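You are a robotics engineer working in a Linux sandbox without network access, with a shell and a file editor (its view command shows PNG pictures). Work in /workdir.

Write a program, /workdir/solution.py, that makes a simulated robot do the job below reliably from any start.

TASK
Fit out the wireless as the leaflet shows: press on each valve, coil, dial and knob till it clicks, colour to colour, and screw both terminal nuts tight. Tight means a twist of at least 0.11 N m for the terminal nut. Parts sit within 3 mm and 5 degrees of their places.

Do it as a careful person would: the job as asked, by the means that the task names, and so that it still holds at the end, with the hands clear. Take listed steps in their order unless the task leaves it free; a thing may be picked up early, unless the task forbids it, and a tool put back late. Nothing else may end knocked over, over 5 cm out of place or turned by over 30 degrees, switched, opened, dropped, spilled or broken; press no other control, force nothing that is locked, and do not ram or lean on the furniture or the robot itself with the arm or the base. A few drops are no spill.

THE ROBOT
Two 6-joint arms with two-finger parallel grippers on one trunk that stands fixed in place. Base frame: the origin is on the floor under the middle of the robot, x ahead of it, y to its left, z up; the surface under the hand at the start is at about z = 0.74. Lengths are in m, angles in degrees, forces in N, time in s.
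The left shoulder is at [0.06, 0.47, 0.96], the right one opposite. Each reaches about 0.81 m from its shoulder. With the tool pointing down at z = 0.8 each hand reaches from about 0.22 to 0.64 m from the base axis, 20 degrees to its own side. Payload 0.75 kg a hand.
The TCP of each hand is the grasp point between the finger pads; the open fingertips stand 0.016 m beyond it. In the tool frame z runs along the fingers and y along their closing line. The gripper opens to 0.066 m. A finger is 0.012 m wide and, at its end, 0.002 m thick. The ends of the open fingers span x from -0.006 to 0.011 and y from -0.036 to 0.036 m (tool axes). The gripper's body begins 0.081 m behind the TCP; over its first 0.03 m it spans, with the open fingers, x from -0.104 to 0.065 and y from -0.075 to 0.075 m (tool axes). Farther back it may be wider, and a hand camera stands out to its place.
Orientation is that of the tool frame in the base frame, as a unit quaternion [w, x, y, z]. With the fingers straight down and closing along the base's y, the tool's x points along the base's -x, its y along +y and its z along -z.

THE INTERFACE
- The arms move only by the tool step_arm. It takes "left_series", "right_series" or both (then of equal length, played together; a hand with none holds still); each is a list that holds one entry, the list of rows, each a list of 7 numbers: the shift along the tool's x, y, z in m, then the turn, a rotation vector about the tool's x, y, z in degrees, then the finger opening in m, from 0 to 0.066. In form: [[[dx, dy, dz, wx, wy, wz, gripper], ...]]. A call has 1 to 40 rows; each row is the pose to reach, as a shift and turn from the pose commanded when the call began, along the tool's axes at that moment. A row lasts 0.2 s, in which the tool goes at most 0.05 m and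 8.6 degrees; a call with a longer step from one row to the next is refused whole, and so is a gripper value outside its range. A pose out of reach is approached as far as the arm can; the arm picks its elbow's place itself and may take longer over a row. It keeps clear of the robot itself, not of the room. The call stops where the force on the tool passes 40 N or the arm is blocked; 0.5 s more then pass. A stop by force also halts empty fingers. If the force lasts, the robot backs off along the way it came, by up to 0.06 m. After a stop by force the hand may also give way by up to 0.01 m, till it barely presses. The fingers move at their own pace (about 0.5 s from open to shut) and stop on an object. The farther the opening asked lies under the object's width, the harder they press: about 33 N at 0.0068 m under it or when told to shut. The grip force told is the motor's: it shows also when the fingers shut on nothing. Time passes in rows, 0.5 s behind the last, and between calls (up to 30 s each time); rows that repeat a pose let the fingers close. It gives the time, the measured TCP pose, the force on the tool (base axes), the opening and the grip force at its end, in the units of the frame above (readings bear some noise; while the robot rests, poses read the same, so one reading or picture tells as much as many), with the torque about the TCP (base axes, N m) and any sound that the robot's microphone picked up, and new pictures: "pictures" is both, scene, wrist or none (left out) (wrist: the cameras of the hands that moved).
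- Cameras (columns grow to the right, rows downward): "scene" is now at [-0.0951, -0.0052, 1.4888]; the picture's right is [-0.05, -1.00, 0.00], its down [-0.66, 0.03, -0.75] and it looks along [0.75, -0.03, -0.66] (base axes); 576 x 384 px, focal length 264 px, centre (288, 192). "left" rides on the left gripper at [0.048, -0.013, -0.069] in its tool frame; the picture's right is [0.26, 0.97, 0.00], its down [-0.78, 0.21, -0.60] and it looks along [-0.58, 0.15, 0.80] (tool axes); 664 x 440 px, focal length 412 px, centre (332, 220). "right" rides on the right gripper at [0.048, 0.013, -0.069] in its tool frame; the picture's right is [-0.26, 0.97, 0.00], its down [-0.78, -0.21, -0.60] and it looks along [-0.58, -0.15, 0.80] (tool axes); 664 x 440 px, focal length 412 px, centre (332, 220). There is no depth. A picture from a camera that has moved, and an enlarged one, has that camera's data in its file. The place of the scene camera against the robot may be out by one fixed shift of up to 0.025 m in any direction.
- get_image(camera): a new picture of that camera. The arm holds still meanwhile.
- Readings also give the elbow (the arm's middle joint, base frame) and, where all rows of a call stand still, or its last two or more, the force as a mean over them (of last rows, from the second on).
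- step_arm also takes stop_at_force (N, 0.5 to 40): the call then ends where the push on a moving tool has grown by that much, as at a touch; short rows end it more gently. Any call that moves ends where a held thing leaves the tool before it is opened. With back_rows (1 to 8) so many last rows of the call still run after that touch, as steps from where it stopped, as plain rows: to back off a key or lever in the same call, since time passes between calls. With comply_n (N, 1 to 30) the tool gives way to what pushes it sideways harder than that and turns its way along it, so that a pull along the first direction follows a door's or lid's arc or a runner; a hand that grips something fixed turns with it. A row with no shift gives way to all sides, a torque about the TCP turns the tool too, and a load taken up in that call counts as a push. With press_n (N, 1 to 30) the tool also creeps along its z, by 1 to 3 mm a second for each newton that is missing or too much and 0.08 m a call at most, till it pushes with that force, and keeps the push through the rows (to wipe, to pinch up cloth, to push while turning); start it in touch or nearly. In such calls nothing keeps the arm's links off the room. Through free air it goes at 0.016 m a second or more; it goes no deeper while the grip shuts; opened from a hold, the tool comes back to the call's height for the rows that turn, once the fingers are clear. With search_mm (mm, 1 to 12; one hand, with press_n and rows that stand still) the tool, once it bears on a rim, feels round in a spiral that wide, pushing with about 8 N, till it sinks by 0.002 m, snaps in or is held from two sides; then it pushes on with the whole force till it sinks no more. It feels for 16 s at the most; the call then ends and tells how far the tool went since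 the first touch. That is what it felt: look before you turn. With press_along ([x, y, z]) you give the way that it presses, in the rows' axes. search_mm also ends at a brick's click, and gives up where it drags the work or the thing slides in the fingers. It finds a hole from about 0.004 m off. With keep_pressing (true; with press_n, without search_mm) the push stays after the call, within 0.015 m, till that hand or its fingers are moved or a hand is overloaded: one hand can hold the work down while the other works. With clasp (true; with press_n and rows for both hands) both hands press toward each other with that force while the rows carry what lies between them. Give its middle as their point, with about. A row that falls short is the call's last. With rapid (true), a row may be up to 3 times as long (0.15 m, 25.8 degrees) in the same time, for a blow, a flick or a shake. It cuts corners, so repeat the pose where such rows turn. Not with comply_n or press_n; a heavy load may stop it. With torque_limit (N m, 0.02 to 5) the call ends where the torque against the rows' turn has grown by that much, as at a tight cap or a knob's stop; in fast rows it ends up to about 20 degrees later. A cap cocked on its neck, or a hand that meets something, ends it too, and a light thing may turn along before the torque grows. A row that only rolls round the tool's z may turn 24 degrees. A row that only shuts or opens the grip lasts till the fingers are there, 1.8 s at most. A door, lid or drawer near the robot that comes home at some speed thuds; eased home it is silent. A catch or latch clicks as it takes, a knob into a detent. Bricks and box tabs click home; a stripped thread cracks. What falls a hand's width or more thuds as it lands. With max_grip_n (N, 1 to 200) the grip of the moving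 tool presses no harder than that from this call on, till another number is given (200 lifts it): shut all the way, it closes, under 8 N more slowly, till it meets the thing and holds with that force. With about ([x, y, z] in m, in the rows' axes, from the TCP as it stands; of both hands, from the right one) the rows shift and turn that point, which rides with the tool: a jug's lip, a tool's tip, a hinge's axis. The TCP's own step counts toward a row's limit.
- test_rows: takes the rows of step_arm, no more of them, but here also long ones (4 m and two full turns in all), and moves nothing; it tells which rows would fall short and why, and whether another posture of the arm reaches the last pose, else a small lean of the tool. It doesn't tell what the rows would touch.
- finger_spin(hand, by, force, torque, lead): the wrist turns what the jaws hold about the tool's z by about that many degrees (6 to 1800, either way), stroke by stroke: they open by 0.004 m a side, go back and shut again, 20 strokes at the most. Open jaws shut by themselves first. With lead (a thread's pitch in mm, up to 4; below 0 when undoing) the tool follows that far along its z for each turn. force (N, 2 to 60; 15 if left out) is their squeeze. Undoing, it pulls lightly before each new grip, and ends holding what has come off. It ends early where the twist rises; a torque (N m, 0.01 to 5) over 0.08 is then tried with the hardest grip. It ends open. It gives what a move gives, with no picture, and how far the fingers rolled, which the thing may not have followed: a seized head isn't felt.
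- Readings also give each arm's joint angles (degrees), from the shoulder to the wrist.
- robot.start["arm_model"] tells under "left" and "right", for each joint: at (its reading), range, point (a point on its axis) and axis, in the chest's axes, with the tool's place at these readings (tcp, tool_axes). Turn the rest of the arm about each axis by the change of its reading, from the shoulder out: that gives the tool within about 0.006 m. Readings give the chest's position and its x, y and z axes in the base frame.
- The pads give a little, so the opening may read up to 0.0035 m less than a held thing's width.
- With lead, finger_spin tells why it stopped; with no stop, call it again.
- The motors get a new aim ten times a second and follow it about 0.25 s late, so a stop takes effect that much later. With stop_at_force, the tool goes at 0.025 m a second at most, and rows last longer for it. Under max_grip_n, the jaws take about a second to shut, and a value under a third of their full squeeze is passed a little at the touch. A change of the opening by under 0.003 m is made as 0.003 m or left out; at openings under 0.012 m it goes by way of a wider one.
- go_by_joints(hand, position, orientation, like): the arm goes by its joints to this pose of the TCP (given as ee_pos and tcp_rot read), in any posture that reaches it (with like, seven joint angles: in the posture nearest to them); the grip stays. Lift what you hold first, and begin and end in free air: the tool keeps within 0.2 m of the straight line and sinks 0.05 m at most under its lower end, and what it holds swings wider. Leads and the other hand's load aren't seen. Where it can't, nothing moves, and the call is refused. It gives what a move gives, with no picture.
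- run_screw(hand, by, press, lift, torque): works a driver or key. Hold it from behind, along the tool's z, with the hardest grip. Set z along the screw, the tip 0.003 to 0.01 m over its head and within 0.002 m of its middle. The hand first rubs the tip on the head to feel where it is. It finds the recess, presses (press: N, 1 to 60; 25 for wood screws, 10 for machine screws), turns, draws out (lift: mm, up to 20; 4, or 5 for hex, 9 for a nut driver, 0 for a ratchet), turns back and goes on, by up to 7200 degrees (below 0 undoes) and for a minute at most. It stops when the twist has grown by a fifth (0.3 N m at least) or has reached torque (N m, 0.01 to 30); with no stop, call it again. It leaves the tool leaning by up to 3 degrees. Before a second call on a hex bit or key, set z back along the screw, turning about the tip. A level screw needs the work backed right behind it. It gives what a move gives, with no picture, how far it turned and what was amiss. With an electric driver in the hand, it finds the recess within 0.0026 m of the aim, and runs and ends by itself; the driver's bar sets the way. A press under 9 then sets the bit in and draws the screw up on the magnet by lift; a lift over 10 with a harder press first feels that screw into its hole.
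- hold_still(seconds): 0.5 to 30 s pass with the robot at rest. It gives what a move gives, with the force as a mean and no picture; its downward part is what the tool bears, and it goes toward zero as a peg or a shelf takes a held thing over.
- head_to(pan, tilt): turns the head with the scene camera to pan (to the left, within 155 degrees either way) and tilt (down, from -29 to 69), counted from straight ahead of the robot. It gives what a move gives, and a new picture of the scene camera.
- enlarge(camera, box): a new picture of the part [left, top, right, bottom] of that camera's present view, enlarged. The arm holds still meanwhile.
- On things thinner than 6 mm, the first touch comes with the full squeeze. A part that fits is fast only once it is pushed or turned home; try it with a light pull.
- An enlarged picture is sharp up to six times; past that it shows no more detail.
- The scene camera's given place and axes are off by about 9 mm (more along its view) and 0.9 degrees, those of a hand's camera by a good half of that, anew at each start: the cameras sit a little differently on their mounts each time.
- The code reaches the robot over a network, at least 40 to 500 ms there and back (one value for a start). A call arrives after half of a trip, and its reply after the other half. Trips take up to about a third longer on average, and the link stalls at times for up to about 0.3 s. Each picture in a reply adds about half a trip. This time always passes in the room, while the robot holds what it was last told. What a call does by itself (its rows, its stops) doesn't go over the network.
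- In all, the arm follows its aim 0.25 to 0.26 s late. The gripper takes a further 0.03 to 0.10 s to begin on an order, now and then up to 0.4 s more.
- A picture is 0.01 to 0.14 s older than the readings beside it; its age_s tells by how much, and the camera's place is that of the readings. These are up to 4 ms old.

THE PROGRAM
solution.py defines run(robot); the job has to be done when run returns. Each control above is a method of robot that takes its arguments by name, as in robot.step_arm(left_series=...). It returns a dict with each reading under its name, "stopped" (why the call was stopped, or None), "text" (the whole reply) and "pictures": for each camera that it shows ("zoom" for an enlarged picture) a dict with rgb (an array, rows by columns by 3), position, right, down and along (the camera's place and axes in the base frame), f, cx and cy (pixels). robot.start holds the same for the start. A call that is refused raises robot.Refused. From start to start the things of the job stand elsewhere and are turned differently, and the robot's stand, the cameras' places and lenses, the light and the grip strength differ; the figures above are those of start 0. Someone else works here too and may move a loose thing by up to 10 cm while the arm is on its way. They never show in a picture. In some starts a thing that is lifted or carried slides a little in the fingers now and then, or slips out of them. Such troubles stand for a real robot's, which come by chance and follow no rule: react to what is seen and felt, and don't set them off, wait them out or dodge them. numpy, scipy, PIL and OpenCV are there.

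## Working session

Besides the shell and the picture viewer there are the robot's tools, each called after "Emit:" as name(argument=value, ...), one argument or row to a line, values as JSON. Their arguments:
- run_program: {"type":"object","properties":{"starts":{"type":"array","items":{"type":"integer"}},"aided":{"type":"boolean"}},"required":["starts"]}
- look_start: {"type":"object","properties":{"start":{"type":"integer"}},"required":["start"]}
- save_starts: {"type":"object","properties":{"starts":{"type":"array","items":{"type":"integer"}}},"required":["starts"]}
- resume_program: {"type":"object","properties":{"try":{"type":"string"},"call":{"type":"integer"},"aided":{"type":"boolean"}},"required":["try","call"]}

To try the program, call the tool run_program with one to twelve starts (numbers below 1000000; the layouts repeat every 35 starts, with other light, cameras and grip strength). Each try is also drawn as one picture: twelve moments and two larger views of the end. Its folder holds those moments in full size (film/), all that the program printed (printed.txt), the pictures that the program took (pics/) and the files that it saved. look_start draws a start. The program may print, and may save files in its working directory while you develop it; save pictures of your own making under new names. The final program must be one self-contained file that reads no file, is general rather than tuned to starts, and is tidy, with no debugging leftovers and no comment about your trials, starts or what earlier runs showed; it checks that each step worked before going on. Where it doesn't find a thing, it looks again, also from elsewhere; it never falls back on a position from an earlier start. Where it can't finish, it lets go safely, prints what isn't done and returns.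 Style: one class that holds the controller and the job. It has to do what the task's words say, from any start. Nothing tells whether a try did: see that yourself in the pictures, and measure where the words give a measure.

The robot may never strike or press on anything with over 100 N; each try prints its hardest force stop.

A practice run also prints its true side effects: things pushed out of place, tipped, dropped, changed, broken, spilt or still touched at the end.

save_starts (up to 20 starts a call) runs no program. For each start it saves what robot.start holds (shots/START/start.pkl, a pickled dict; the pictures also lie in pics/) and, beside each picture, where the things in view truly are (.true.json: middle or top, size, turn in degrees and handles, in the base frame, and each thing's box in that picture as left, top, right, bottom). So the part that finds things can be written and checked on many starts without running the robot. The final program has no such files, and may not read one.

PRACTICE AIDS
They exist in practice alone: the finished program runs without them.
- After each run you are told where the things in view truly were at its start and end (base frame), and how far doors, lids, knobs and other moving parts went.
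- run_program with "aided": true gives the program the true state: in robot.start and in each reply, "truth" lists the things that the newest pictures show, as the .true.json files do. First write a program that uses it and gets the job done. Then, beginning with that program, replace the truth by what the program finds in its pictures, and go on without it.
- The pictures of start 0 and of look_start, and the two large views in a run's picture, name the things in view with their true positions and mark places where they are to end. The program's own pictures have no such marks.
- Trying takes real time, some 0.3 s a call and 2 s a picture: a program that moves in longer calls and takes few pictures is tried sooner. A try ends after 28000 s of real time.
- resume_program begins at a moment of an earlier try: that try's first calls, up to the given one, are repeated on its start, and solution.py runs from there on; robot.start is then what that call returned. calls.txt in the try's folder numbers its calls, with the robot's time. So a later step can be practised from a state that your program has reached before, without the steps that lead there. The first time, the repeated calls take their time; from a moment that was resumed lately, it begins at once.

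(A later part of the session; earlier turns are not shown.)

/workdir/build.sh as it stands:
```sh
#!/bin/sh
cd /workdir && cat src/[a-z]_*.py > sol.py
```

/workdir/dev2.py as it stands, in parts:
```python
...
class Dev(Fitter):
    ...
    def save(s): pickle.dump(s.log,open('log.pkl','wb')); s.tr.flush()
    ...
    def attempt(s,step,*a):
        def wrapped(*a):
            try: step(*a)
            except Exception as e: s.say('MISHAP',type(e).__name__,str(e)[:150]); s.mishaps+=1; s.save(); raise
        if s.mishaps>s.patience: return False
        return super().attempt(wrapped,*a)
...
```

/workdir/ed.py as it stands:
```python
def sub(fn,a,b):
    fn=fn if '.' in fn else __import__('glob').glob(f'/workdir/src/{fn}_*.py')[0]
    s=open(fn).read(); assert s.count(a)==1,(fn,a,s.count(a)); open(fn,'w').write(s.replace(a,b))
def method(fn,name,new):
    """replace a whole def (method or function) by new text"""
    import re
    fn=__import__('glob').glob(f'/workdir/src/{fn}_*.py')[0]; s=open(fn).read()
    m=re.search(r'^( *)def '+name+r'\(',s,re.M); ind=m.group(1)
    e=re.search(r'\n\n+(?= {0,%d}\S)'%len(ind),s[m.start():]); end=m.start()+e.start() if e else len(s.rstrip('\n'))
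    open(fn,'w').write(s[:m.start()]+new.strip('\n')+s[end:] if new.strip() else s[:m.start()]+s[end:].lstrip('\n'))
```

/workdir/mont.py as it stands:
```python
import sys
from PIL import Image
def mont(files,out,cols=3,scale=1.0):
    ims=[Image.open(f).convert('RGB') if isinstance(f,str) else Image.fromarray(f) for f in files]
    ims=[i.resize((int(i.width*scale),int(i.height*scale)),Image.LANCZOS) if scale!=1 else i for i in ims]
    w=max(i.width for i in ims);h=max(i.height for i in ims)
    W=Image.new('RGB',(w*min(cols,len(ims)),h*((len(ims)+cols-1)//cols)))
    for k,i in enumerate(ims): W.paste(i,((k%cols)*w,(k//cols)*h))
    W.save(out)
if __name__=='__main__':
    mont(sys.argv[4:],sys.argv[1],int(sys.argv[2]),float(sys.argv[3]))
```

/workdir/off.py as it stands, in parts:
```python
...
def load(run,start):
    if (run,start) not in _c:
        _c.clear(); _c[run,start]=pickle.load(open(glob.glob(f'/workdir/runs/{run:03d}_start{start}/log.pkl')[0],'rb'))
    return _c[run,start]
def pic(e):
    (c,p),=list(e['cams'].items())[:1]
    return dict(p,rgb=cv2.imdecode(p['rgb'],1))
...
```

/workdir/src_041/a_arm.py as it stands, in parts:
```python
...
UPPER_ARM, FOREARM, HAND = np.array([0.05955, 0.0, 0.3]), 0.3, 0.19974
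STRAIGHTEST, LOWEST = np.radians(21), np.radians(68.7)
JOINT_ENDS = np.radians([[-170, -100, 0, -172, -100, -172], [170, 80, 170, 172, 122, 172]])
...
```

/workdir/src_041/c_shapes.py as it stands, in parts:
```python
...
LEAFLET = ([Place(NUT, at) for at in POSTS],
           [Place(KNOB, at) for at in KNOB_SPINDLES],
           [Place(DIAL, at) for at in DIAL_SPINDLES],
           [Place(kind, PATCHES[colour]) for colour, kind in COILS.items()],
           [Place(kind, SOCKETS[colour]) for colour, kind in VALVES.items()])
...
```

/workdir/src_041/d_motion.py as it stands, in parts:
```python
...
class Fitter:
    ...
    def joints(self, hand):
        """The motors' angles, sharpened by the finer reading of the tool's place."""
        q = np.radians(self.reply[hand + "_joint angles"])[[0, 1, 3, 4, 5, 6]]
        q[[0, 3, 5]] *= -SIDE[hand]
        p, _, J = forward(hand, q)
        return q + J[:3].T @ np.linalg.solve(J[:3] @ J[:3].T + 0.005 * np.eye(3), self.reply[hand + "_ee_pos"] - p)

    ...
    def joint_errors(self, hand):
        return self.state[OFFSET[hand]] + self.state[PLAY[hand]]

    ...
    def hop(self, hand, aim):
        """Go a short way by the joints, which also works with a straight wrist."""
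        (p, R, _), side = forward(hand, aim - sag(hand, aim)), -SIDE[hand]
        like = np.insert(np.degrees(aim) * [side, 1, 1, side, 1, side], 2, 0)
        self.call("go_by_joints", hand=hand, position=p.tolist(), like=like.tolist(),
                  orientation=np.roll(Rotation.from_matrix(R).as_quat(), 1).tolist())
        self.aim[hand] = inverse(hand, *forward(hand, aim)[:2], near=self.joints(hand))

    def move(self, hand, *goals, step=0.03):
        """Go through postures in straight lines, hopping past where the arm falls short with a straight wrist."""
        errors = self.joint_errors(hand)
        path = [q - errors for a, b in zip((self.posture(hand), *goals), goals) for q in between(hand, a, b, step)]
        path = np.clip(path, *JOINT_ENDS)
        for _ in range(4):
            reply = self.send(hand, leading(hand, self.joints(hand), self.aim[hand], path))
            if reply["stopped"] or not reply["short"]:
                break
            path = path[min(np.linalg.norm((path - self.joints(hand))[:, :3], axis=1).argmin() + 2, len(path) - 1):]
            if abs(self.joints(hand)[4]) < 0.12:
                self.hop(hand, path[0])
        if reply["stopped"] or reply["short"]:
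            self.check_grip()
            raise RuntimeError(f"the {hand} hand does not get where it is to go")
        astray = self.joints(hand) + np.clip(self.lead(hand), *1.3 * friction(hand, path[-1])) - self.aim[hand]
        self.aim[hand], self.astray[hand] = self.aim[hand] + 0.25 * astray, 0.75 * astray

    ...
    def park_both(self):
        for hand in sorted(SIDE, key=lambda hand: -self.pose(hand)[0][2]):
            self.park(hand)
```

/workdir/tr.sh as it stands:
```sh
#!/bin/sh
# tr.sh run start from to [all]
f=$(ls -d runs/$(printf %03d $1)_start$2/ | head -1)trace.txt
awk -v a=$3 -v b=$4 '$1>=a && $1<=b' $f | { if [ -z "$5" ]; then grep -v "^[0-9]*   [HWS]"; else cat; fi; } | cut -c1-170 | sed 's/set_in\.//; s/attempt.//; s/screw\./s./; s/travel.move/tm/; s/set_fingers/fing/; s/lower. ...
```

View /workdir/runs/041_start125/film.png

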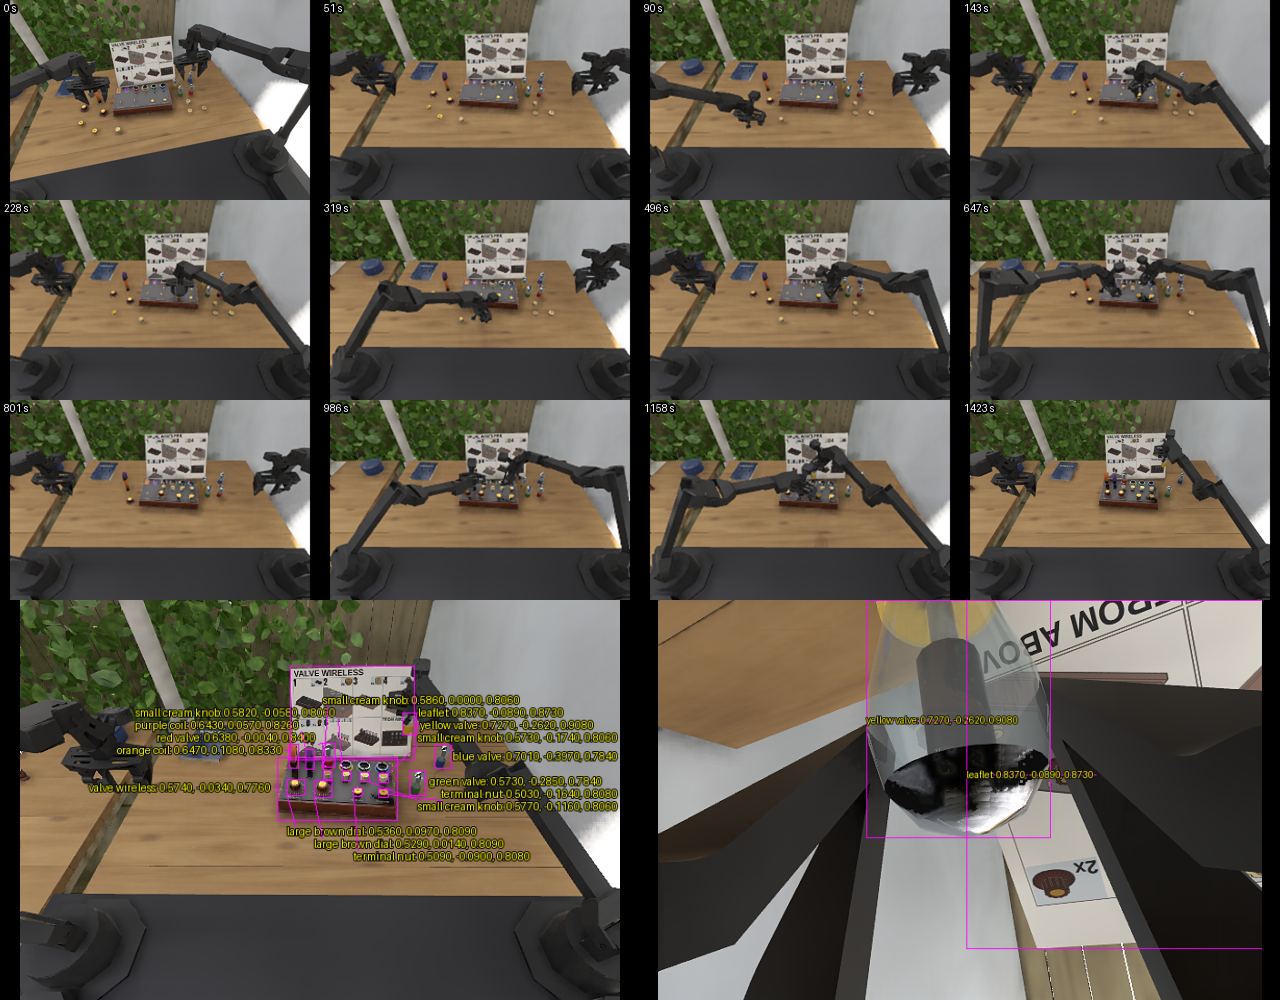

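```bash
cd /workdir; sed -n 672,701p runs/041_start125/calls.txt | tr '\n' ';'; echo; grep -v step_arm runs/041_start125/calls.txt | tail -3; ls runs/041_start125/pics | tail -12; python3 - <<'E'
import json,glob
for f in sorted(glob.glob('runs/041_start125/pics/*.json'))[-8:]:
    j=json.load(open(f)); print(f[-16:],j.get('position'),j.get('along'))
E
python3 mont.py v/a.png 4 0.48 $(ls runs/041_start125/pics/*.png | tail -8); grep -n "def resume" -A22 dev2.py
```

```text
672 1183.8 s step_arm;673 1187.4 s step_arm;674 1191.9 s step_arm;675 1193.5 s step_arm;676 1193.8 s get_image;677 1194.5 s enlarge;678 1195.1 s enlarge;679 1197.0 s step_arm;680 1198.6 s step_arm;681 1200.2 s step_arm;682 1201.9 s step_arm;683 1203.9 s step_arm;684 1205.9 s step_arm;685 1206.3 s get_image;686 1206.9 s enlarge;687 1207.5 s enlarge;688 1212.6 s step_arm;689 1215.6 s step_arm;690 1217.4 s step_arm;691 1217.8 s get_image;692 1218.4 s enlarge;693 1219.0 s enlarge;694 1221.1 s step_arm;695 1222.9 s step_arm;696 1224.5 s step_arm;697 1226.2 s step_arm;698 1239.5 s step_arm;699 1239.8 s get_image;700 1240.5 s enlarge;701 1241.1 s enlarge;
699 1239.8 s get_image
700 1240.5 s enlarge
701 1241.1 s enlarge
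750_right.json
750_right.png
751_zoom.json
751_zoom.png
752_zoom.json
752_zoom.png
759_right.json
759_right.png
760_zoom.json
760_zoom.png
761_zoom.json
761_zoom.png
cs/745_zoom.json [0.4537, 0.1394, 0.9331] [0.6094, -0.6531, -0.4497]
cs/746_zoom.json [-0.103, 0.0001, 1.4766] [0.6681, 0.001, -0.7441]
s/750_right.json [0.5673, -0.1058, 0.9477] [0.835, 0.4245, -0.3501]
cs/751_zoom.json [0.4539, 0.1392, 0.9326] [0.6093, -0.653, -0.4499]
cs/752_zoom.json [-0.103, 0.0001, 1.4766] [0.6681, 0.001, -0.7441]
s/759_right.json [0.5669, -0.1058, 0.9465] [0.8342, 0.423, -0.3538]
cs/760_zoom.json [0.4539, 0.139, 0.9317] [0.609, -0.6524, -0.4512]
cs/761_zoom.json [-0.103, 0.0001, 1.4766] [0.6681, 0.001, -0.7441]
88:    def resume(s,run,start,n):
89-        import glob
90-        L=pickle.load(open(glob.glob(f'/workdir/runs/{run:03d}_start{start}/log.pkl')[0],'rb')); L={e['n']:e for e in L}; b=L[n+1]['before']
91-        K={p.kind.name:p.kind for p in PLACES}; P=lambda p:Part(K[p[0]],*p[1:])
92-        for k in ('state','doubt','mount','aim','astray','opening','last_seen','holder'): setattr(s,k,b[k])
93-        s.held=b['held'] and P(b['held']); s.loose=[P(p) for p in b['loose']]; s.fitted=[PLACES[i] for i in b['fitted']]; s.tight=[PLACES[i] for i in b['tight']]
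94-        s.origin=b.get('origin') and P(b['origin']); s.calibrated=b.get('calibrated',list(SIDE)); s.ready=True
95-        s.head=b['head'] and View(None,*b['head'],0,{}); s.n=n
96-        s.reply=[e for k,e in L.items() if k<=n and 'left_ee_pos' in e][-1]
97-        s.robot.start['pictures']=pickle.load(open(f'/workdir/shots/{start%35}/start.pkl','rb'))['pictures']
98-        return s
```

View /workdir/v/a.png

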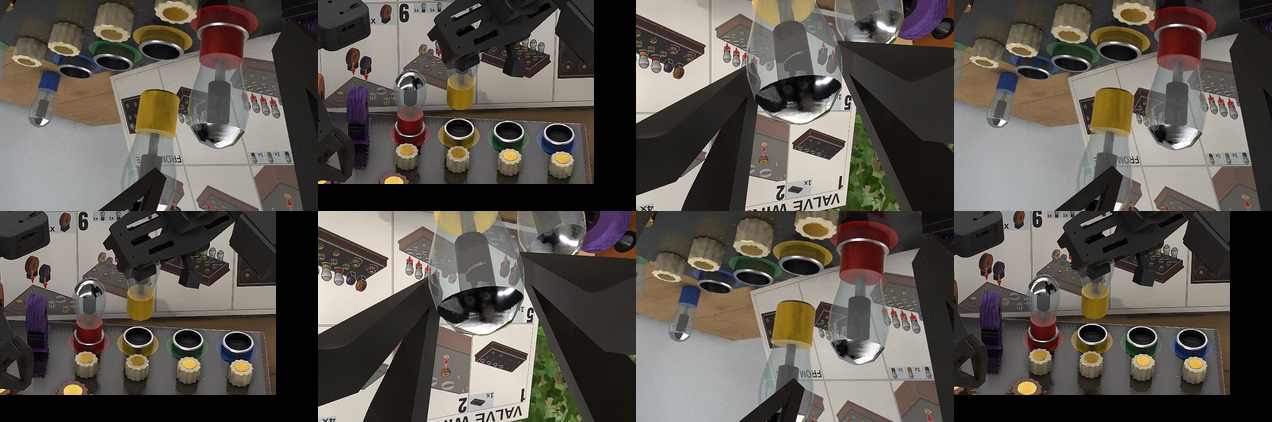

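```bash
cd /workdir; cat > solution.py <<'E'
def run(robot):
    s=robot.start
    for k in s:
        if k.startswith('right') or k in('stopped','text'): print(k,s[k])
E
```

```text
(no output)
```

Emit:
resume_program(
  try="041_start125",
  call=684,
)

```text
start 125: the program ran to its end; ended at 1206 s after 0 calls; force stops 0; side effects: valve yellow is still touched; picture: runs/042_start125/film.png
truly, at the start (base frame, m): valve wireless middle [0.575, -0.033, 0.776], turned -94.0 degrees; red valve middle [0.574, -0.361, 0.784], turned -81.0 degrees; yellow valve middle [0.654, -0.271, 0.784], turned -93.0 degrees; green valve middle [0.573, -0.285, 0.784], turned -108.0 degrees; blue valve middle [0.701, -0.397, 0.784], turned -109.0 degrees; orange coil middle [0.635, 0.243, 0.777], turned -70.0 degrees; purple coil middle [0.74, 0.277, 0.77], turned -104.0 degrees; large brown dial middle [0.525, 0.211, 0.752], turned -99.0 degrees; large brown dial middle [0.586, 0.329, 0.752], turned -68.0 degrees; small cream knob middle [0.424, -0.3, 0.749], turned -94.0 degrees; small cream knob middle [0.5, -0.315, 0.749], turned -66.0 degrees; small cream knob middle [0.424, -0.392, 0.749], turned -76.0 degrees; small cream knob middle [0.38, 0.128, 0.749], turned -58.0 degrees; terminal nut middle [0.4, 0.251, 0.748], turned -118.0 degrees; terminal nut middle [0.47, 0.332, 0.748], turned -118.0 degrees
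truly, at the end (base frame, m): valve wireless middle [0.574, -0.034, 0.776], turned -94.0 degrees; red valve middle [0.638, -0.004, 0.84], turned -53.0 degrees; yellow valve middle [0.638, -0.061, 0.886], turned -43.0 degrees; green valve middle [0.573, -0.285, 0.784], turned -108.0 degrees; blue valve middle [0.701, -0.397, 0.784], turned -109.0 degrees; orange coil middle [0.647, 0.108, 0.833], turned -95.0 degrees; purple coil middle [0.643, 0.057, 0.826], turned -96.0 degrees; large brown dial middle [0.536, 0.097, 0.809], turned -108.0 degrees; large brown dial middle [0.529, 0.014, 0.809], turned -97.0 degrees; small cream knob middle [0.582, -0.058, 0.806], turned -71.0 degrees; small cream knob middle [0.577, -0.116, 0.806], turned -40.0 degrees; small cream knob middle [0.573, -0.174, 0.806], turned -57.0 degrees; small cream knob middle [0.586, 0.0, 0.806], turned -43.0 degrees; terminal nut middle [0.509, -0.09, 0.808], turned 179.0 degrees; terminal nut middle [0.503, -0.164, 0.808], turned 173.0 degrees; leaflet middle [0.837, -0.089, 0.873], turned -88.0 degrees
stopped None
text t: 1205.9
left_ee_pos: [0.5049, 0.0843, 0.8932]
left_tcp_rot: [0.203, 0.454, 0.859, -0.122]
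left_ft_force: [-4.1, 2.9, 1.9]
left_wrist_torque: [0.03, 0.01, -0.01]
left_gripper_width: 0.066
left_finger_force: 0.0
left_joint angles: [37.7, 34.8, 0.0, 75.1, 13.6, 45.1, -25.7]
left_elbow: [0.234, 0.3359, 1.172]
right_ee_pos: [0.64, -0.0688, 0.9186]
right_tcp_rot: [0.273, -0.292, 0.907, 0.134]
right_ft_force: [5.3, 3.5, 2.5]
right_wrist_torque: [0.06, -0.11, -0.02]
right_gripper_width: 0.0367
right_finger_force: 32.7
right_joint angles: [32.8, 71.8, 0.0, 1.8, 6.8, 71.6, -3.0]
right_elbow: [0.3148, -0.3048, 0.997]
right joints allow a turn about the tool's z of: [180.0, -160.0]
chest position: [-0.0, 0.0, 0.9601]
chest axes: [[1.0, 0.0, 0.0], [0.0, 1.0, 0.0], [0.0, 0.0, 1.0]]
head pan, tilt: [0.1, 48.1]
right_ee_pos [0.64, -0.0688, 0.9186]
right_tcp_rot [0.273, -0.292, 0.907, 0.134]
right_ft_force [5.3, 3.5, 2.5]
right_wrist_torque [0.06, -0.11, -0.02]
right_gripper_width 0.0367
right_finger_force 32.7
right_joint angles [32.8, 71.8, 0.0, 1.8, 6.8, 71.6, -3.0]
right_elbow [0.3148, -0.3048, 0.997]
right joints allow a turn about the tool's z of [180.0, -160.0]
```

```bash
cd /workdir; python3 - <<'E'
L=[l.split() for l in open('runs/041_start129/calls.txt')]
t0=0;o=[]
for l in L[28:260]:
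    t=float(l[1]); o.append('%s%s%.1f'%(l[0],{'step_arm':':','get_image':'G','enlarge':'E'}.get(l[3],'?'),t-t0)); t0=t
print(' '.join(o))
E
ls runs/041_start129/pics/*.png | awk -F/ '{print $4}' | awk -F_ '$1<300' | tr '\n' ' '
```

```text
29E43.3 30E0.8 31:3.6 32G0.0 33:2.6 34:1.2 35G0.1 36:1.6 37G0.1 38:1.2 39:1.4 40:1.4 41G0.0 42:3.8 43:3.1 44G0.1 45E0.2 46:1.7 47:1.2 48G0.0 49E0.2 50:1.4 51:1.0 52:0.9 53:1.2 54:1.6 55G0.1 56E0.1 57:3.1 58:3.8 59:2.2 60:1.2 61G0.0 62E0.3 63:1.3 64:1.2 65:1.2 66G0.0 67E0.3 68:1.3 69:1.4 70:3.8 71:4.7 72:3.3 73G0.1 74:1.9 75:1.4 76:1.8 77:1.0 78:1.1 79:1.4 80:1.2 81:0.9 82:1.2 83:1.4 84:1.5 85:1.4 86:1.7 87G0.0 88:2.9 89:1.3 90:3.2 91:1.2 92:2.2 93:1.3 94:1.4 95:0.8 96:0.7 97:0.8 98:0.8 99:0.7 100:0.8 101:0.8 102:0.8 103:0.7 104:1.0 105:0.9 106:1.4 107:3.8 108:2.6 109G0.1 110:2.1 111:1.2 112G0.0 113:1.4 114G0.1 115:1.6 116:1.4 117:1.4 118G0.0 119:3.5 120G0.0 121:1.1 122:1.0 123:1.3 124:1.2 125:1.4 126:4.2 127:4.1 128G0.0 129:1.9 130:1.1 131G0.1 132:1.6 133G0.1 134:1.6 135:1.4 136:1.4 137G0.0 138:2.5 139:4.0 140G0.1 141E0.2 142:1.6 143:1.1 144G0.1 145E0.2 146:1.3 147:1.4 148:1.6 149G0.0 150E0.3 151:3.9 152:4.4 153:2.3 154:1.2 155G0.1 156E0.2 157:1.3 158:1.2 159:1.4 160:1.6 161:1.6 162:1.2 163G0.0 164E0.5 165:1.4 166:1.3 167:4.4 168:3.2 169:3.0 170G0.1 171:2.3 172:1.4 173:1.7 174:1.2 175:1.2 176:1.3 177:3.0 178:1.4 179:2.9 180:1.2 181:1.1 182:1.5 183:3.3 184:1.4 185:3.0 186:1.3 187:5.1 188:1.3 189:3.0 190:1.3 191:4.4 192:1.4 193:2.9 194:1.4 195:4.2 196:1.3 197:3.0 198:1.4 199:3.7 200:1.6 201:3.0 202:1.3 203:5.0 204:1.6 205:2.9 206:1.4 207:3.8 208:1.3 209:3.1 210:1.4 211:0.9 212:1.4 213:1.6 214G0.0 215:1.3 216:1.2 217:1.2 218:1.1 219:1.4 220:0.8 221:0.7 222:0.9 223:0.8 224:0.7 225:0.8 226:0.8 227:0.7 228:0.8 229:1.4 230:3.4 231:6.6 232G0.1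 233:3.0 234:1.3 235G0.1 236:1.4 237G0.1 238:1.2 239:1.4 240:1.3 241G0.1 242:3.5 243:3.6 244G0.0 245E0.2 246:1.4 247:1.2 248G0.0 249E0.2 250:1.8 251:1.1 252:1.2 253G0.1 254E0.2 255:1.5 256:1.4 257:1.3 258:1.4 259:1.4 260:1.1
000_left.png 000_right.png 000_scene.png 004_left.png 005_left.png 006_scene.png 007_zoom.png 009_left.png 012_left.png 014_left.png 017_left.png 019_right.png 020_right.png 022_zoom.png 024_right.png 027_right.png 029_right.png 032_right.png 034_zoom.png 035_zoom.png 036_zoom.png 039_left.png 042_left.png 045_left.png 049_left.png 053_left.png 054_zoom.png 058_left.png 059_zoom.png 066_left.png 067_zoom.png 073_left.png 074_zoom.png 079_left.png 080_zoom.png 088_right.png 105_right.png 131_left.png 134_left.png 136_left.png 141_left.png 143_left.png 153_right.png 156_right.png 158_right.png 162_right.png 166_right.png 167_zoom.png 170_right.png 171_zoom.png 176_right.png 177_zoom.png 183_right.png 184_zoom.png 191_right.png 192_zoom.png 200_right.png 250_right.png 269_left.png 272_left.png 274_left.png 278_left.png 282_left.png 283_zoom.png 286_left.png 287_zoom.png 291_left.png 292_zoom.png 
```

```bash
cd /workdir; P=runs/041_start129/pics; python3 mont.py v/a.png 3 0.62 $P/074_zoom.png $P/079_left.png $P/080_zoom.png $P/088_right.png $P/105_right.png $P/200_right.png
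```

```text
(no output)
```

View /workdir/v/a.png

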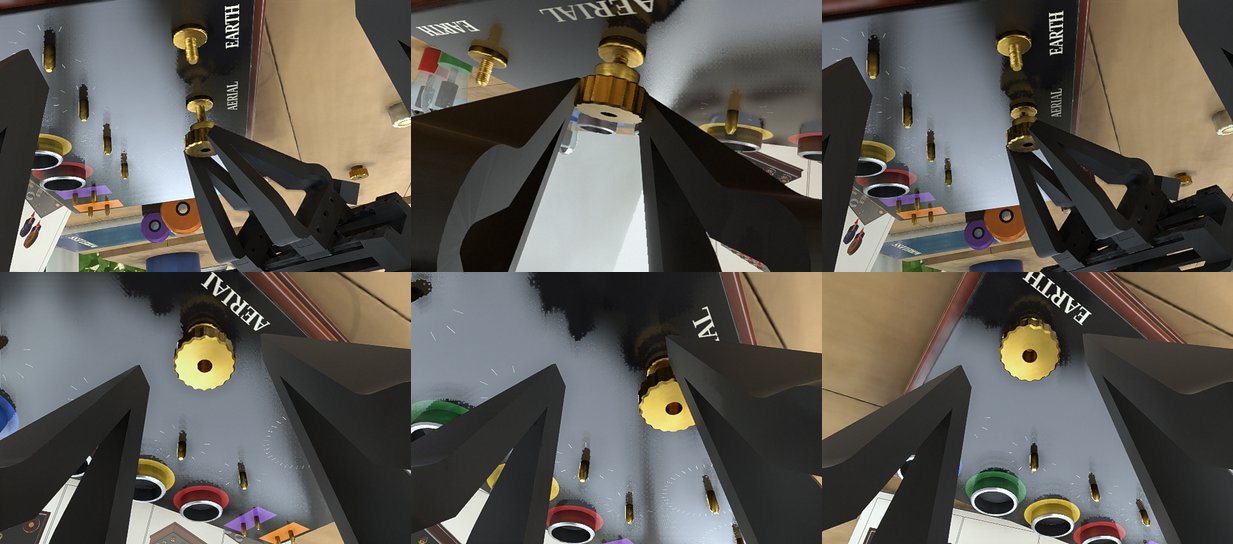

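```bash
cd /workdir; python3 - <<'E'
from ed import *
sub('a','STRAIGHTEST, LOWEST = np.radians(21), np.radians(68.7)','LOCKED, STRAIGHTEST, LOWEST = np.radians([15, 25, 68.7])')
sub('d','''    def move(self, hand, *goals, step=0.03):
        """Go through postures in straight lines, hopping past where the arm falls short with a straight wrist."""
        errors = self.joint_errors(hand)
''','''    def unlock(self, hand):
        """Bend an elbow that has gone straight or through straight; tells whether it had."""
        q = self.joints(hand)
        if q[2] < LOCKED:
            self.hop(hand, q + (STRAIGHTEST + 0.1 - q[2]) * np.array([0, -0.53, 1, 0, -0.47, 0]))
        return q[2] < LOCKED

    def move(self, hand, *goals, step=0.03):
        """Go through postures in straight lines, hopping past where the arm falls short with a straight wrist."""
        self.unlock(hand)
        errors = self.joint_errors(hand)
''')
sub('d','''            if reply["stopped"] or not reply["short"]:
                break
            path =''','''            if reply["stopped"] or not (self.unlock(hand) or reply["short"]):
                break
            path =''')
E
./build.sh; cat > nuts.py <<'E'
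from dev2 import *
class Nuts(Dev):
    def run(s):
        for p in LEAFLET[0]: s.attempt(s.finish,p)
        s.park_both(); s.save()
E
cat > solution.py <<'E'
import sys; sys.path.insert(0,'/workdir')
from nuts import *
def run(robot): Nuts(robot).run()
E
sed -n 80,88p dev2.py
```

```text
    mishaps=0; patience=8
    def run(s):
        super().run()
        s.say('END fitted',len(s.fitted),'tight',len(s.tight),'t',s.reply['t']); s.save()
    def thing(s,name,near=None):
        c=[t for t in s.truth if name in t['name']]
        if near is not None: c.sort(key=lambda t:np.linalg.norm(np.array(t['centre'])[:2]-np.array(near)[:2]))
        return c[0] if c else None
    def resume(s,run,start,n):
```

Emit:
run_program(
  starts=[129,130,131],
  aided=true,
)

```text
start 129: the program ran to its end; ended at 404 s after 237 calls; force stops 0; side effects: none; picture: runs/043_start129/film.png
truly, at the start (base frame, m): valve wireless middle [0.593, -0.018, 0.776], turned -102.0 degrees; red valve middle [0.543, -0.379, 0.784], turned -68.0 degrees; yellow valve middle [0.641, -0.302, 0.784], turned -76.0 degrees; green valve middle [0.542, -0.303, 0.784], turned -100.0 degrees; blue valve middle [0.746, -0.347, 0.784], turned -103.0 degrees; orange coil middle [0.629, 0.24, 0.777], turned -103.0 degrees; purple coil middle [0.701, 0.331, 0.77], turned -103.0 degrees; large brown dial middle [0.526, 0.25, 0.752], turned -93.0 degrees; large brown dial middle [0.559, 0.353, 0.752], turned -70.0 degrees; small cream knob middle [0.386, -0.248, 0.749], turned -119.0 degrees; small cream knob middle [0.424, -0.309, 0.749], turned -84.0 degrees; small cream knob middle [0.435, -0.393, 0.749], turned -121.0 degrees; small cream knob middle [0.356, 0.161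, 0.749], turned -105.0 degrees; terminal nut middle [0.415, 0.29, 0.748], turned -105.0 degrees; terminal nut middle [0.395, 0.355, 0.748], turned -75.0 degrees
truly, at the end (base frame, m): valve wireless middle [0.593, -0.019, 0.776], turned -102.0 degrees; red valve middle [0.543, -0.379, 0.784], turned -68.0 degrees; yellow valve middle [0.641, -0.302, 0.784], turned -76.0 degrees; green valve middle [0.542, -0.303, 0.784], turned -100.0 degrees; blue valve middle [0.746, -0.347, 0.784], turned -103.0 degrees; orange coil middle [0.629, 0.24, 0.777], turned -103.0 degrees; purple coil middle [0.701, 0.331, 0.77], turned -103.0 degrees; large brown dial middle [0.526, 0.25, 0.752], turned -93.0 degrees; large brown dial middle [0.559, 0.353, 0.752], turned -70.0 degrees; small cream knob middle [0.386, -0.248, 0.749], turned -119.0 degrees; small cream knob middle [0.424, -0.309, 0.749], turned -84.0 degrees; small cream knob middle [0.435, -0.393, 0.749], turned -121.0 degrees; small cream knob middle [0.356, 0.161, 0.749], turned -105.0 degrees; terminal nut middle [0.522, -0.065, 0.808], turned -17.0 degrees; terminal nut middle [0.506, -0.138, 0.808], turned -144.0 degrees

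start 130: the program ran to its end; ended at 454 s after 290 calls; force stops 0; side effects: none; picture: runs/043_start130/film.png
truly, at the start (base frame, m): valve wireless middle [0.594, -0.015, 0.776], turned -101.0 degrees; red valve middle [0.57, -0.393, 0.784], turned -101.0 degrees; yellow valve middle [0.655, -0.265, 0.784], turned -94.0 degrees; green valve middle [0.579, -0.279, 0.784], turned -89.0 degrees; blue valve middle [0.672, -0.364, 0.784], turned -107.0 degrees; orange coil middle [0.625, 0.217, 0.777], turned -98.0 degrees; purple coil middle [0.683, 0.27, 0.77], turned -55.0 degrees; large brown dial middle [0.525, 0.228, 0.752], turned -93.0 degrees; large brown dial middle [0.556, 0.304, 0.752], turned -80.0 degrees; small cream knob middle [0.378, -0.185, 0.749], turned -95.0 degrees; small cream knob middle [0.499, -0.302, 0.749], turned -82.0 degrees; small cream knob middle [0.449, -0.335, 0.749], turned -82.0 degrees; small cream knob middle [0.337, 0.146, 0.749], turned -91.0 degrees; terminal nut middle [0.369, 0.286, 0.748], turned -65.0 degrees; terminal nut middle [0.456, 0.355, 0.748], turned -55.0 degrees
truly, at the end (base frame, m): valve wireless middle [0.592, -0.017, 0.776], turned -101.0 degrees; red valve middle [0.57, -0.393, 0.784], turned -101.0 degrees; yellow valve middle [0.655, -0.265, 0.784], turned -94.0 degrees; green valve middle [0.579, -0.279, 0.784], turned -89.0 degrees; blue valve middle [0.672, -0.364, 0.784], turned -107.0 degrees; orange coil middle [0.625, 0.217, 0.777], turned -98.0 degrees; purple coil middle [0.683, 0.27, 0.77], turned -55.0 degrees; large brown dial middle [0.525, 0.228, 0.752], turned -93.0 degrees; large brown dial middle [0.556, 0.304, 0.752], turned -80.0 degrees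; small cream knob middle [0.378, -0.185, 0.749], turned -95.0 degrees; small cream knob middle [0.499, -0.302, 0.749], turned -82.0 degrees; small cream knob middle [0.449, -0.335, 0.749], turned -82.0 degrees; small cream knob middle [0.337, 0.146, 0.749], turned -91.0 degrees; terminal nut middle [0.508, -0.138, 0.808], turned -108.0 degrees; terminal nut middle [0.522, -0.064, 0.808], turned -106.0 degrees

start 131: the program ran to its end; ended at 415 s after 257 calls; force stops 0; side effects: none; picture: runs/043_start131/film.png
truly, at the start (base frame, m): valve wireless middle [0.574, -0.034, 0.776], turned -102.0 degrees; red valve middle [0.557, -0.408, 0.784], turned -93.0 degrees; yellow valve middle [0.728, -0.276, 0.784], turned -73.0 degrees; green valve middle [0.55, -0.311, 0.784], turned -91.0 degrees; blue valve middle [0.744, -0.389, 0.784], turned -99.0 degrees; orange coil middle [0.638, 0.246, 0.777], turned -104.0 degrees; purple coil middle [0.742, 0.311, 0.77], turned -97.0 degrees; large brown dial middle [0.528, 0.248, 0.752], turned -78.0 degrees; large brown dial middle [0.594, 0.33, 0.752], turned -91.0 degrees; small cream knob middle [0.493, -0.279, 0.749], turned -53.0 degrees; small cream knob middle [0.433, -0.295, 0.749], turned -84.0 degrees; small cream knob middle [0.494, -0.367, 0.749], turned -121.0 degrees; small cream knob middle [0.368, 0.144, 0.749], turned -102.0 degrees; terminal nut middle [0.395, 0.305, 0.748], turned -106.0 degrees; terminal nut middle [0.384, 0.237, 0.748], turned -127.0 degrees
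truly, at the end (base frame, m): valve wireless middle [0.574, -0.034, 0.776], turned -102.0 degrees; red valve middle [0.557, -0.408, 0.784], turned -93.0 degrees; yellow valve middle [0.728, -0.276, 0.784], turned -73.0 degrees; green valve middle [0.55, -0.311, 0.784], turned -91.0 degrees; blue valve middle [0.744, -0.389, 0.784], turned -99.0 degrees; orange coil middle [0.638, 0.246, 0.777], turned -104.0 degrees; purple coil middle [0.742, 0.311, 0.77], turned -97.0 degrees; large brown dial middle [0.528, 0.248, 0.752], turned -78.0 degrees; large brown dial middle [0.594, 0.33, 0.752], turned -91.0 degrees; small cream knob middle [0.493, -0.279, 0.749], turned -53.0 degrees; small cream knob middle [0.433, -0.295, 0.749], turned -84.0 degrees; small cream knob middle [0.494, -0.367, 0.749], turned -121.0 degrees; small cream knob middle [0.368, 0.144, 0.749], turned -102.0 degrees; terminal nut middle [0.487, -0.153, 0.808], turned -170.0 degrees; terminal nut middle [0.503, -0.08, 0.808], turned -75.0 degrees
```

```bash
cd /workdir; grep -n "screw" runs/043_start129/trace.txt | head -1; ./tr.sh 43 129 60 112 | grep -E " s\.|STOP|SHORT" | head -50; cat g2.py; cat > solution.py <<'E'
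def run(robot):
    s=robot.start
    print([s['right_'+k] for k in ('ee_pos','joint angles','ft_force','wrist_torque','gripper_width')],s['stopped'],[k for k in s if 'reach' in k])
E
```

```text
68:59 r attempt.finish.screw.travel.move 14 F [-17.  -16.   -0.8] Tz -0.01 w 0.044  
111 STOP ['finish', 'screw', 'roll'] stopped in row 12 (right hand): the torque grew by the amount asked; the commanded pose is now the measured one
from off import *
import sys
L=load(*map(int,sys.argv[1:3]))
for e in L[int(sys.argv[3])-1:int(sys.argv[4])]:
    if e['name'] in('step_arm','go_by_joints'):
        h='left' if 'left_series' in e['args'] or e['args'].get('hand')=='left' else 'right'
        print(e['n'],e['by'][-4:-1],h,e[h+'_joint angles'],np.array(e[h+'_ee_pos'])*1000,[ (k,v) for k,v in e.items() if 'out of reach' in k])
```

Emit:
resume_program(
  try="041_start129",
  call=84,
)

```text
start 129: the program ran to its end; ended at 118 s after 0 calls; force stops 0; side effects: none; picture: runs/044_start129/film.png
truly, at the start (base frame, m): valve wireless middle [0.593, -0.018, 0.776], turned -102.0 degrees; red valve middle [0.543, -0.379, 0.784], turned -68.0 degrees; yellow valve middle [0.641, -0.302, 0.784], turned -76.0 degrees; green valve middle [0.542, -0.303, 0.784], turned -100.0 degrees; blue valve middle [0.746, -0.347, 0.784], turned -103.0 degrees; orange coil middle [0.629, 0.24, 0.777], turned -103.0 degrees; purple coil middle [0.701, 0.331, 0.77], turned -103.0 degrees; large brown dial middle [0.526, 0.25, 0.752], turned -93.0 degrees; large brown dial middle [0.559, 0.353, 0.752], turned -70.0 degrees; small cream knob middle [0.386, -0.248, 0.749], turned -119.0 degrees; small cream knob middle [0.424, -0.309, 0.749], turned -84.0 degrees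; small cream knob middle [0.435, -0.393, 0.749], turned -121.0 degrees; small cream knob middle [0.356, 0.161, 0.749], turned -105.0 degrees; terminal nut middle [0.415, 0.29, 0.748], turned -105.0 degrees; terminal nut middle [0.395, 0.355, 0.748], turned -75.0 degrees
truly, at the end (base frame, m): valve wireless middle [0.593, -0.018, 0.776], turned -102.0 degrees; yellow valve middle [0.641, -0.302, 0.784], turned -76.0 degrees; green valve middle [0.542, -0.303, 0.784], turned -100.0 degrees; blue valve middle [0.746, -0.347, 0.784], turned -103.0 degrees; orange coil middle [0.629, 0.24, 0.777], turned -103.0 degrees; purple coil middle [0.701, 0.331, 0.77], turned -103.0 degrees; large brown dial middle [0.526, 0.25, 0.752], turned -93.0 degrees; large brown dial middle [0.559, 0.353, 0.752], turned -70.0 degrees; small cream knob middle [0.386, -0.248, 0.749], turned -119.0 degrees; small cream knob middle [0.424, -0.309, 0.749], turned -84.0 degrees; small cream knob middle [0.435, -0.393, 0.749], turned -121.0 degrees; small cream knob middle [0.356, 0.161, 0.749], turned -105.0 degrees; terminal nut middle [0.521, -0.064, 0.814], turned -47.0 degrees; terminal nut middle [0.395, 0.355, 0.748], turned -75.0 degrees; leaflet middle [0.854, -0.009, 0.873], turned -89.0 degrees
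[[0.5337, -0.0663, 0.8339], [41.1, 61.0, 0.0, 33.3, -2.1, 76.5, -79.9], [9.3, 8.5, 0.6], [0.1, -0.26, 0.06], 0.0] stopped in row 3 (right hand): the held thing left the tool; the commanded pose is now the measured one []
```

```bash
cd /workdir; python3 g2.py 43 129 59 70 | cut -c1-150; ./tr.sh 43 129 59 125 | cut -c1-120 | sed 's/finish.//' | awk 'NR<22 || NR>48'
```

```text
59 ['travel', 'move', 'send'] right [42.6, 58.4, 0.0, 35.1, -1.7, 77.4, 1.3] [519.1 -56.4 851.1] []
61 ['screw', 'move', 'send'] right [42.2, 59.2, 0.0, 39.2, -1.6, 72.6, 0.6] [520.4 -59.6 821.9] []
62 ['screw', 'grip_nut', 'set_fingers'] right [42.2, 59.4, 0.0, 39.3, -1.6, 72.3, 0.5] [520.2 -60.1 818.6] []
63 ['screw', 'grip_nut', 'roll'] right [42.2, 59.4, 0.0, 39.4, -1.6, 72.3, -134.9] [520.1 -60.8 817.9] []
64 ['screw', 'grip_nut', 'nudge'] right [42.2, 60.2, 0.0, 37.4, -1.6, 73.4, -135.0] [521.5 -58.4 820.7] []
65 ['grip_nut', 'ease', 'send'] right [42.3, 60.3, 0.0, 37.5, -1.6, 73.1, -134.9] [521.4 -57.8 818.7] []
66 ['screw', 'grip_nut', 'set_fingers'] right [42.4, 60.3, 0.0, 37.5, -1.7, 73.3, -134.9] [520.6 -57.4 819.7] []
67 ['finish', 'screw', 'roll'] right [42.3, 60.2, 0.0, 37.6, -1.4, 73.3, 134.9] [519.8 -57.2 818.8] []
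68 ['screw', 'grip_nut', 'set_fingers'] right [42.3, 60.3, 0.0, 37.5, -1.4, 73.3, 135.0] [520.2 -57.  819.2] []
69 ['screw', 'grip_nut', 'roll'] right [42.3, 60.2, 0.0, 37.4, -1.5, 73.3, -134.8] [520.7 -57.  820.4] []
70 ['screw', 'grip_nut', 'set_fingers'] right [42.3, 60.2, 0.0, 37.4, -1.7, 73.4, -134.9] [521.  -57.5 820.5] []
59 r s.tm 14 F [-17. -16. -0.8] Tz -0.01 w 0.044 
61 r s.move 7 F [4.1 3.7 3.3] Tz -0.02 w 0.044 
62 r s.grip_nut.fing 3 F [8.6 7.6 2.6] Tz 0.0 w 0.04 
63 r s.grip_nut.roll 6 F [4.7 4.4 1.8] Tz -0.02 w 0.04 
64 r s.grip_nut.nudge 3 F [-18.6 -16.4 0.7] Tz 0.03 w 0.04 
65 r s.grip_nut.ease 3 F [16.1 14.5 -1.6] Tz -0.03 w 0.04 
66 r s.grip_nut.fing 3 F [-9.6 -8.4 0. ] Tz 0.03 w 0.0233 
67 r s.roll 12 F [-12.2 -11.5 -5.6] Tz -0.01 w 0.0225 
68 r s.grip_nut.fing 3 F [7.3 6.2 -2.4] Tz 0.01 w 0.0395 
69 r s.grip_nut.roll 12 F [-10. -7.6 -2.1] Tz -0.03 w 0.0395 
70 r s.grip_nut.fing 3 F [-5.6 -4.5 0.3] Tz 0.0 w 0.0242 
71 r s.roll 12 F [-18.8 -16.4 -2.1] Tz 0.05 w 0.0225 
72 r s.grip_nut.fing 3 F [16.1 15.3 -0.3] Tz 0.01 w 0.0405 
73 r s.grip_nut.roll 12 F [21.3 18.9 -1. ] Tz -0.01 w 0.0405 
74 r s.grip_nut.nudge 3 F [-8.1 -6.9 -3.7] Tz 0.01 w 0.0405 
75 r s.grip_nut.ease 3 F [1.8 1. -0.7] Tz 0.02 w 0.0405 
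76 r s.grip_nut.nudge 2 F [-18. -17.6 0. ] Tz -0.03 w 0.0405 
77 r s.grip_nut.ease 3 F [-2.8 -3. -0.2] Tz 0.01 w 0.0405 
78 r s.grip_nut.nudge 2 F [13. 12.6 0.2] Tz -0.03 w 0.0405 
79 r s.grip_nut.ease 3 F [-14.2 -12.1 -1.1] Tz 0.0 w 0.0405 
80 r s.grip_nut.fing 3 F [-4.4 -4.5 0. ] Tz 0.0 w 0.0242 
108 r s.grip_nut.fing 3 F [14.9 12.9 -1.2] Tz 0.02 w 0.0404 
109 r s.grip_nut.roll 12 F [13.8 12. -0.7] Tz -0.01 w 0.0404 
110 r s.grip_nut.fing 3 F [10.1 9.1 -0.3] Tz -0.05 w 0.0243 
111 r s.roll 12 F [-11. -9.4 0.1] Tz -0.2 w 0.0244 
111 STOP [', 'screw', 'roll'] stopped in row 12 (right hand): the torque grew by the amount asked; the commanded 
112 r s.grip_nut.fing 3 F [13.3 12. -0.7] Tz -0.02 w 0.0404 
113 r s.grip_nut.roll 7 F [-9.1 -9.2 0.4] Tz 0.03 w 0.0404 
115 r s.grip_nut.fing 3 F [-12.1 -9.5 1.5] Tz -0.02 w 0.0246 
116 r s.tighten.roll 1 F [14.1 13.2 6.3] Tz 0.23 w 0.0246 
117 r s.tighten.roll 1 F [-12.7 -12. 0.6] Tz 0.24 w 0.0246 
118 r s.tighten.roll 1 F [-10.4 -10.1 1.1] Tz 0.21 w 0.0246 
119 r s.tighten.roll 1 F [-11.7 -11.6 0.6] Tz 0.48 w 0.0246 
120 r s.fing 3 F [10.8 10.1 0.4] Tz -0.01 w 0.0436 
120 TIGHT
121 r park_both.park.tm 17 F [10.4 1.2 1. ] Tz 0.01 w 0.0436 
121 PLAN 1 terminal nut left lean 12 cost 12 [401.4 350. 739.7] [380. 0. 740.]
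122 l fetch.take.inspect.tm 8 F [3. -1.4 4.3] Tz 0.11 w 0.0658 
124 l fetch.take.reach_for.tm 6 F [-0.5 -0.4 4. ] Tz -0.04 w 0.0408 
125 l fetch.take.pick_up.move 3 F [-7.5 1.8 3.5] Tz -0.03 w 0.0408 
```

Emit:
resume_program(
  try="041_start129",
  call=83,
)

```text
start 129: the program ran to its end; ended at 116 s after 0 calls; force stops 0; side effects: wireless nut0 is still touched; picture: runs/045_start129/film.png
truly, at the start (base frame, m): valve wireless middle [0.593, -0.018, 0.776], turned -102.0 degrees; red valve middle [0.543, -0.379, 0.784], turned -68.0 degrees; yellow valve middle [0.641, -0.302, 0.784], turned -76.0 degrees; green valve middle [0.542, -0.303, 0.784], turned -100.0 degrees; blue valve middle [0.746, -0.347, 0.784], turned -103.0 degrees; orange coil middle [0.629, 0.24, 0.777], turned -103.0 degrees; purple coil middle [0.701, 0.331, 0.77], turned -103.0 degrees; large brown dial middle [0.526, 0.25, 0.752], turned -93.0 degrees; large brown dial middle [0.559, 0.353, 0.752], turned -70.0 degrees; small cream knob middle [0.386, -0.248, 0.749], turned -119.0 degrees; small cream knob middle [0.424, -0.309, 0.749], turned -84.0 degrees; small cream knob middle [0.435, -0.393, 0.749], turned -121.0 degrees; small cream knob middle [0.356, 0.161, 0.749], turned -105.0 degrees; terminal nut middle [0.415, 0.29, 0.748], turned -105.0 degrees; terminal nut middle [0.395, 0.355, 0.748], turned -75.0 degrees
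truly, at the end (base frame, m): valve wireless middle [0.593, -0.018, 0.776], turned -102.0 degrees; green valve middle [0.542, -0.303, 0.784], turned -100.0 degrees; blue valve middle [0.746, -0.347, 0.784], turned -103.0 degrees; orange coil middle [0.629, 0.24, 0.777], turned -103.0 degrees; purple coil middle [0.701, 0.331, 0.77], turned -103.0 degrees; large brown dial middle [0.526, 0.25, 0.752], turned -93.0 degrees; large brown dial middle [0.559, 0.353, 0.752], turned -70.0 degrees; small cream knob middle [0.386, -0.248, 0.749], turned -119.0 degrees; small cream knob middle [0.424, -0.309, 0.749], turned -84.0 degrees; small cream knob middle [0.435, -0.393, 0.749], turned -121.0 degrees; small cream knob middle [0.356, 0.161, 0.749], turned -105.0 degrees; terminal nut middle [0.522, -0.064, 0.814], turned -104.0 degrees; terminal nut middle [0.395, 0.355, 0.748], turned -75.0 degrees; leaflet middle [0.854, -0.009, 0.873], turned -89.0 degrees
[[0.5259, -0.0577, 0.8299], [42.1, 61.3, 0.0, 33.4, -2.0, 76.3, -134.1], [17.9, 15.9, 5.4], [-0.42, 0.33, -0.13], 0.0241] None []
```

Emit:
resume_program(
  try="041_start129",
  call=74,
)

```text
start 129: the program ran to its end; ended at 105 s after 0 calls; force stops 0; side effects: none; picture: runs/046_start129/film.png
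truly, at the start (base frame, m): valve wireless middle [0.593, -0.018, 0.776], turned -102.0 degrees; red valve middle [0.543, -0.379, 0.784], turned -68.0 degrees; yellow valve middle [0.641, -0.302, 0.784], turned -76.0 degrees; green valve middle [0.542, -0.303, 0.784], turned -100.0 degrees; blue valve middle [0.746, -0.347, 0.784], turned -103.0 degrees; orange coil middle [0.629, 0.24, 0.777], turned -103.0 degrees; purple coil middle [0.701, 0.331, 0.77], turned -103.0 degrees; large brown dial middle [0.526, 0.25, 0.752], turned -93.0 degrees; large brown dial middle [0.559, 0.353, 0.752], turned -70.0 degrees; small cream knob middle [0.386, -0.248, 0.749], turned -119.0 degrees; small cream knob middle [0.424, -0.309, 0.749], turned -84.0 degrees; small cream knob middle [0.435, -0.393, 0.749], turned -121.0 degrees; small cream knob middle [0.356, 0.161, 0.749], turned -105.0 degrees; terminal nut middle [0.415, 0.29, 0.748], turned -105.0 degrees; terminal nut middle [0.395, 0.355, 0.748], turned -75.0 degrees
truly, at the end (base frame, m): valve wireless middle [0.593, -0.018, 0.776], turned -102.0 degrees; green valve middle [0.542, -0.303, 0.784], turned -100.0 degrees; blue valve middle [0.746, -0.347, 0.784], turned -103.0 degrees; orange coil middle [0.629, 0.24, 0.777], turned -103.0 degrees; purple coil middle [0.701, 0.331, 0.77], turned -103.0 degrees; large brown dial middle [0.526, 0.25, 0.752], turned -93.0 degrees; large brown dial middle [0.559, 0.353, 0.752], turned -70.0 degrees; small cream knob middle [0.386, -0.248, 0.749], turned -119.0 degrees; small cream knob middle [0.424, -0.309, 0.749], turned -84.0 degrees; small cream knob middle [0.435, -0.393, 0.749], turned -121.0 degrees; small cream knob middle [0.356, 0.161, 0.749],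 turned -105.0 degrees; terminal nut middle [0.522, -0.064, 0.814], turned -107.0 degrees; terminal nut middle [0.395, 0.355, 0.748], turned -75.0 degrees; leaflet middle [0.854, -0.009, 0.873], turned -89.0 degrees
[[0.5231, -0.0586, 0.8253], [42.1, 61.1, 0.0, 34.7, -1.6, 75.7, 0.7], [1.6, 1.9, 2.7], [-0.09, 0.26, 0.01], 0.044] None []
```

```bash
cd /workdir; cat runs/041_start129/pics/088_right.json | tr -d ' \n' | cut -c1-400; echo; python3 - <<'E'
from off import *
L=load(43,129)
e=L[59]; print(e['name'],{k:v for k,v in pic(e).items() if k!='rgb'})
E
./tr.sh 43 129 59 61 all
```

```text
{"position":[0.4661,-0.0851,0.9154],"right":[-0.4498,0.8931,0.0141],"down":[0.6434,0.3129,0.6987],"along":[0.6195,0.3234,-0.7153],"f":411.7,"cx":332.0,"cy":220.0,"age_s":0.082}

get_image {'position': array([ 0.5, -0.1,  0.9]), 'right': array([-0.4,  0.9,  0. ]), 'down': array([0.6, 0.3, 0.7]), 'along': array([ 0.6,  0.3, -0.7]), 'f': 411.7, 'cx': 332.0, 'cy': 220.0, 'age_s': 0.067}
59 r finish.s.tm 14 F [-17. -16. -0.8] Tz -0.01 w 0.044 
60 W right 0.76/218 [-1.3 -2.2 0.4] [-0. 0.1 0.4]
60 S3 terminal nut 0.74 [0.1 0.3 1.2]
61 r finish.s.move 7 F [4.1 3.7 3.3] Tz -0.02 w 0.044 
```

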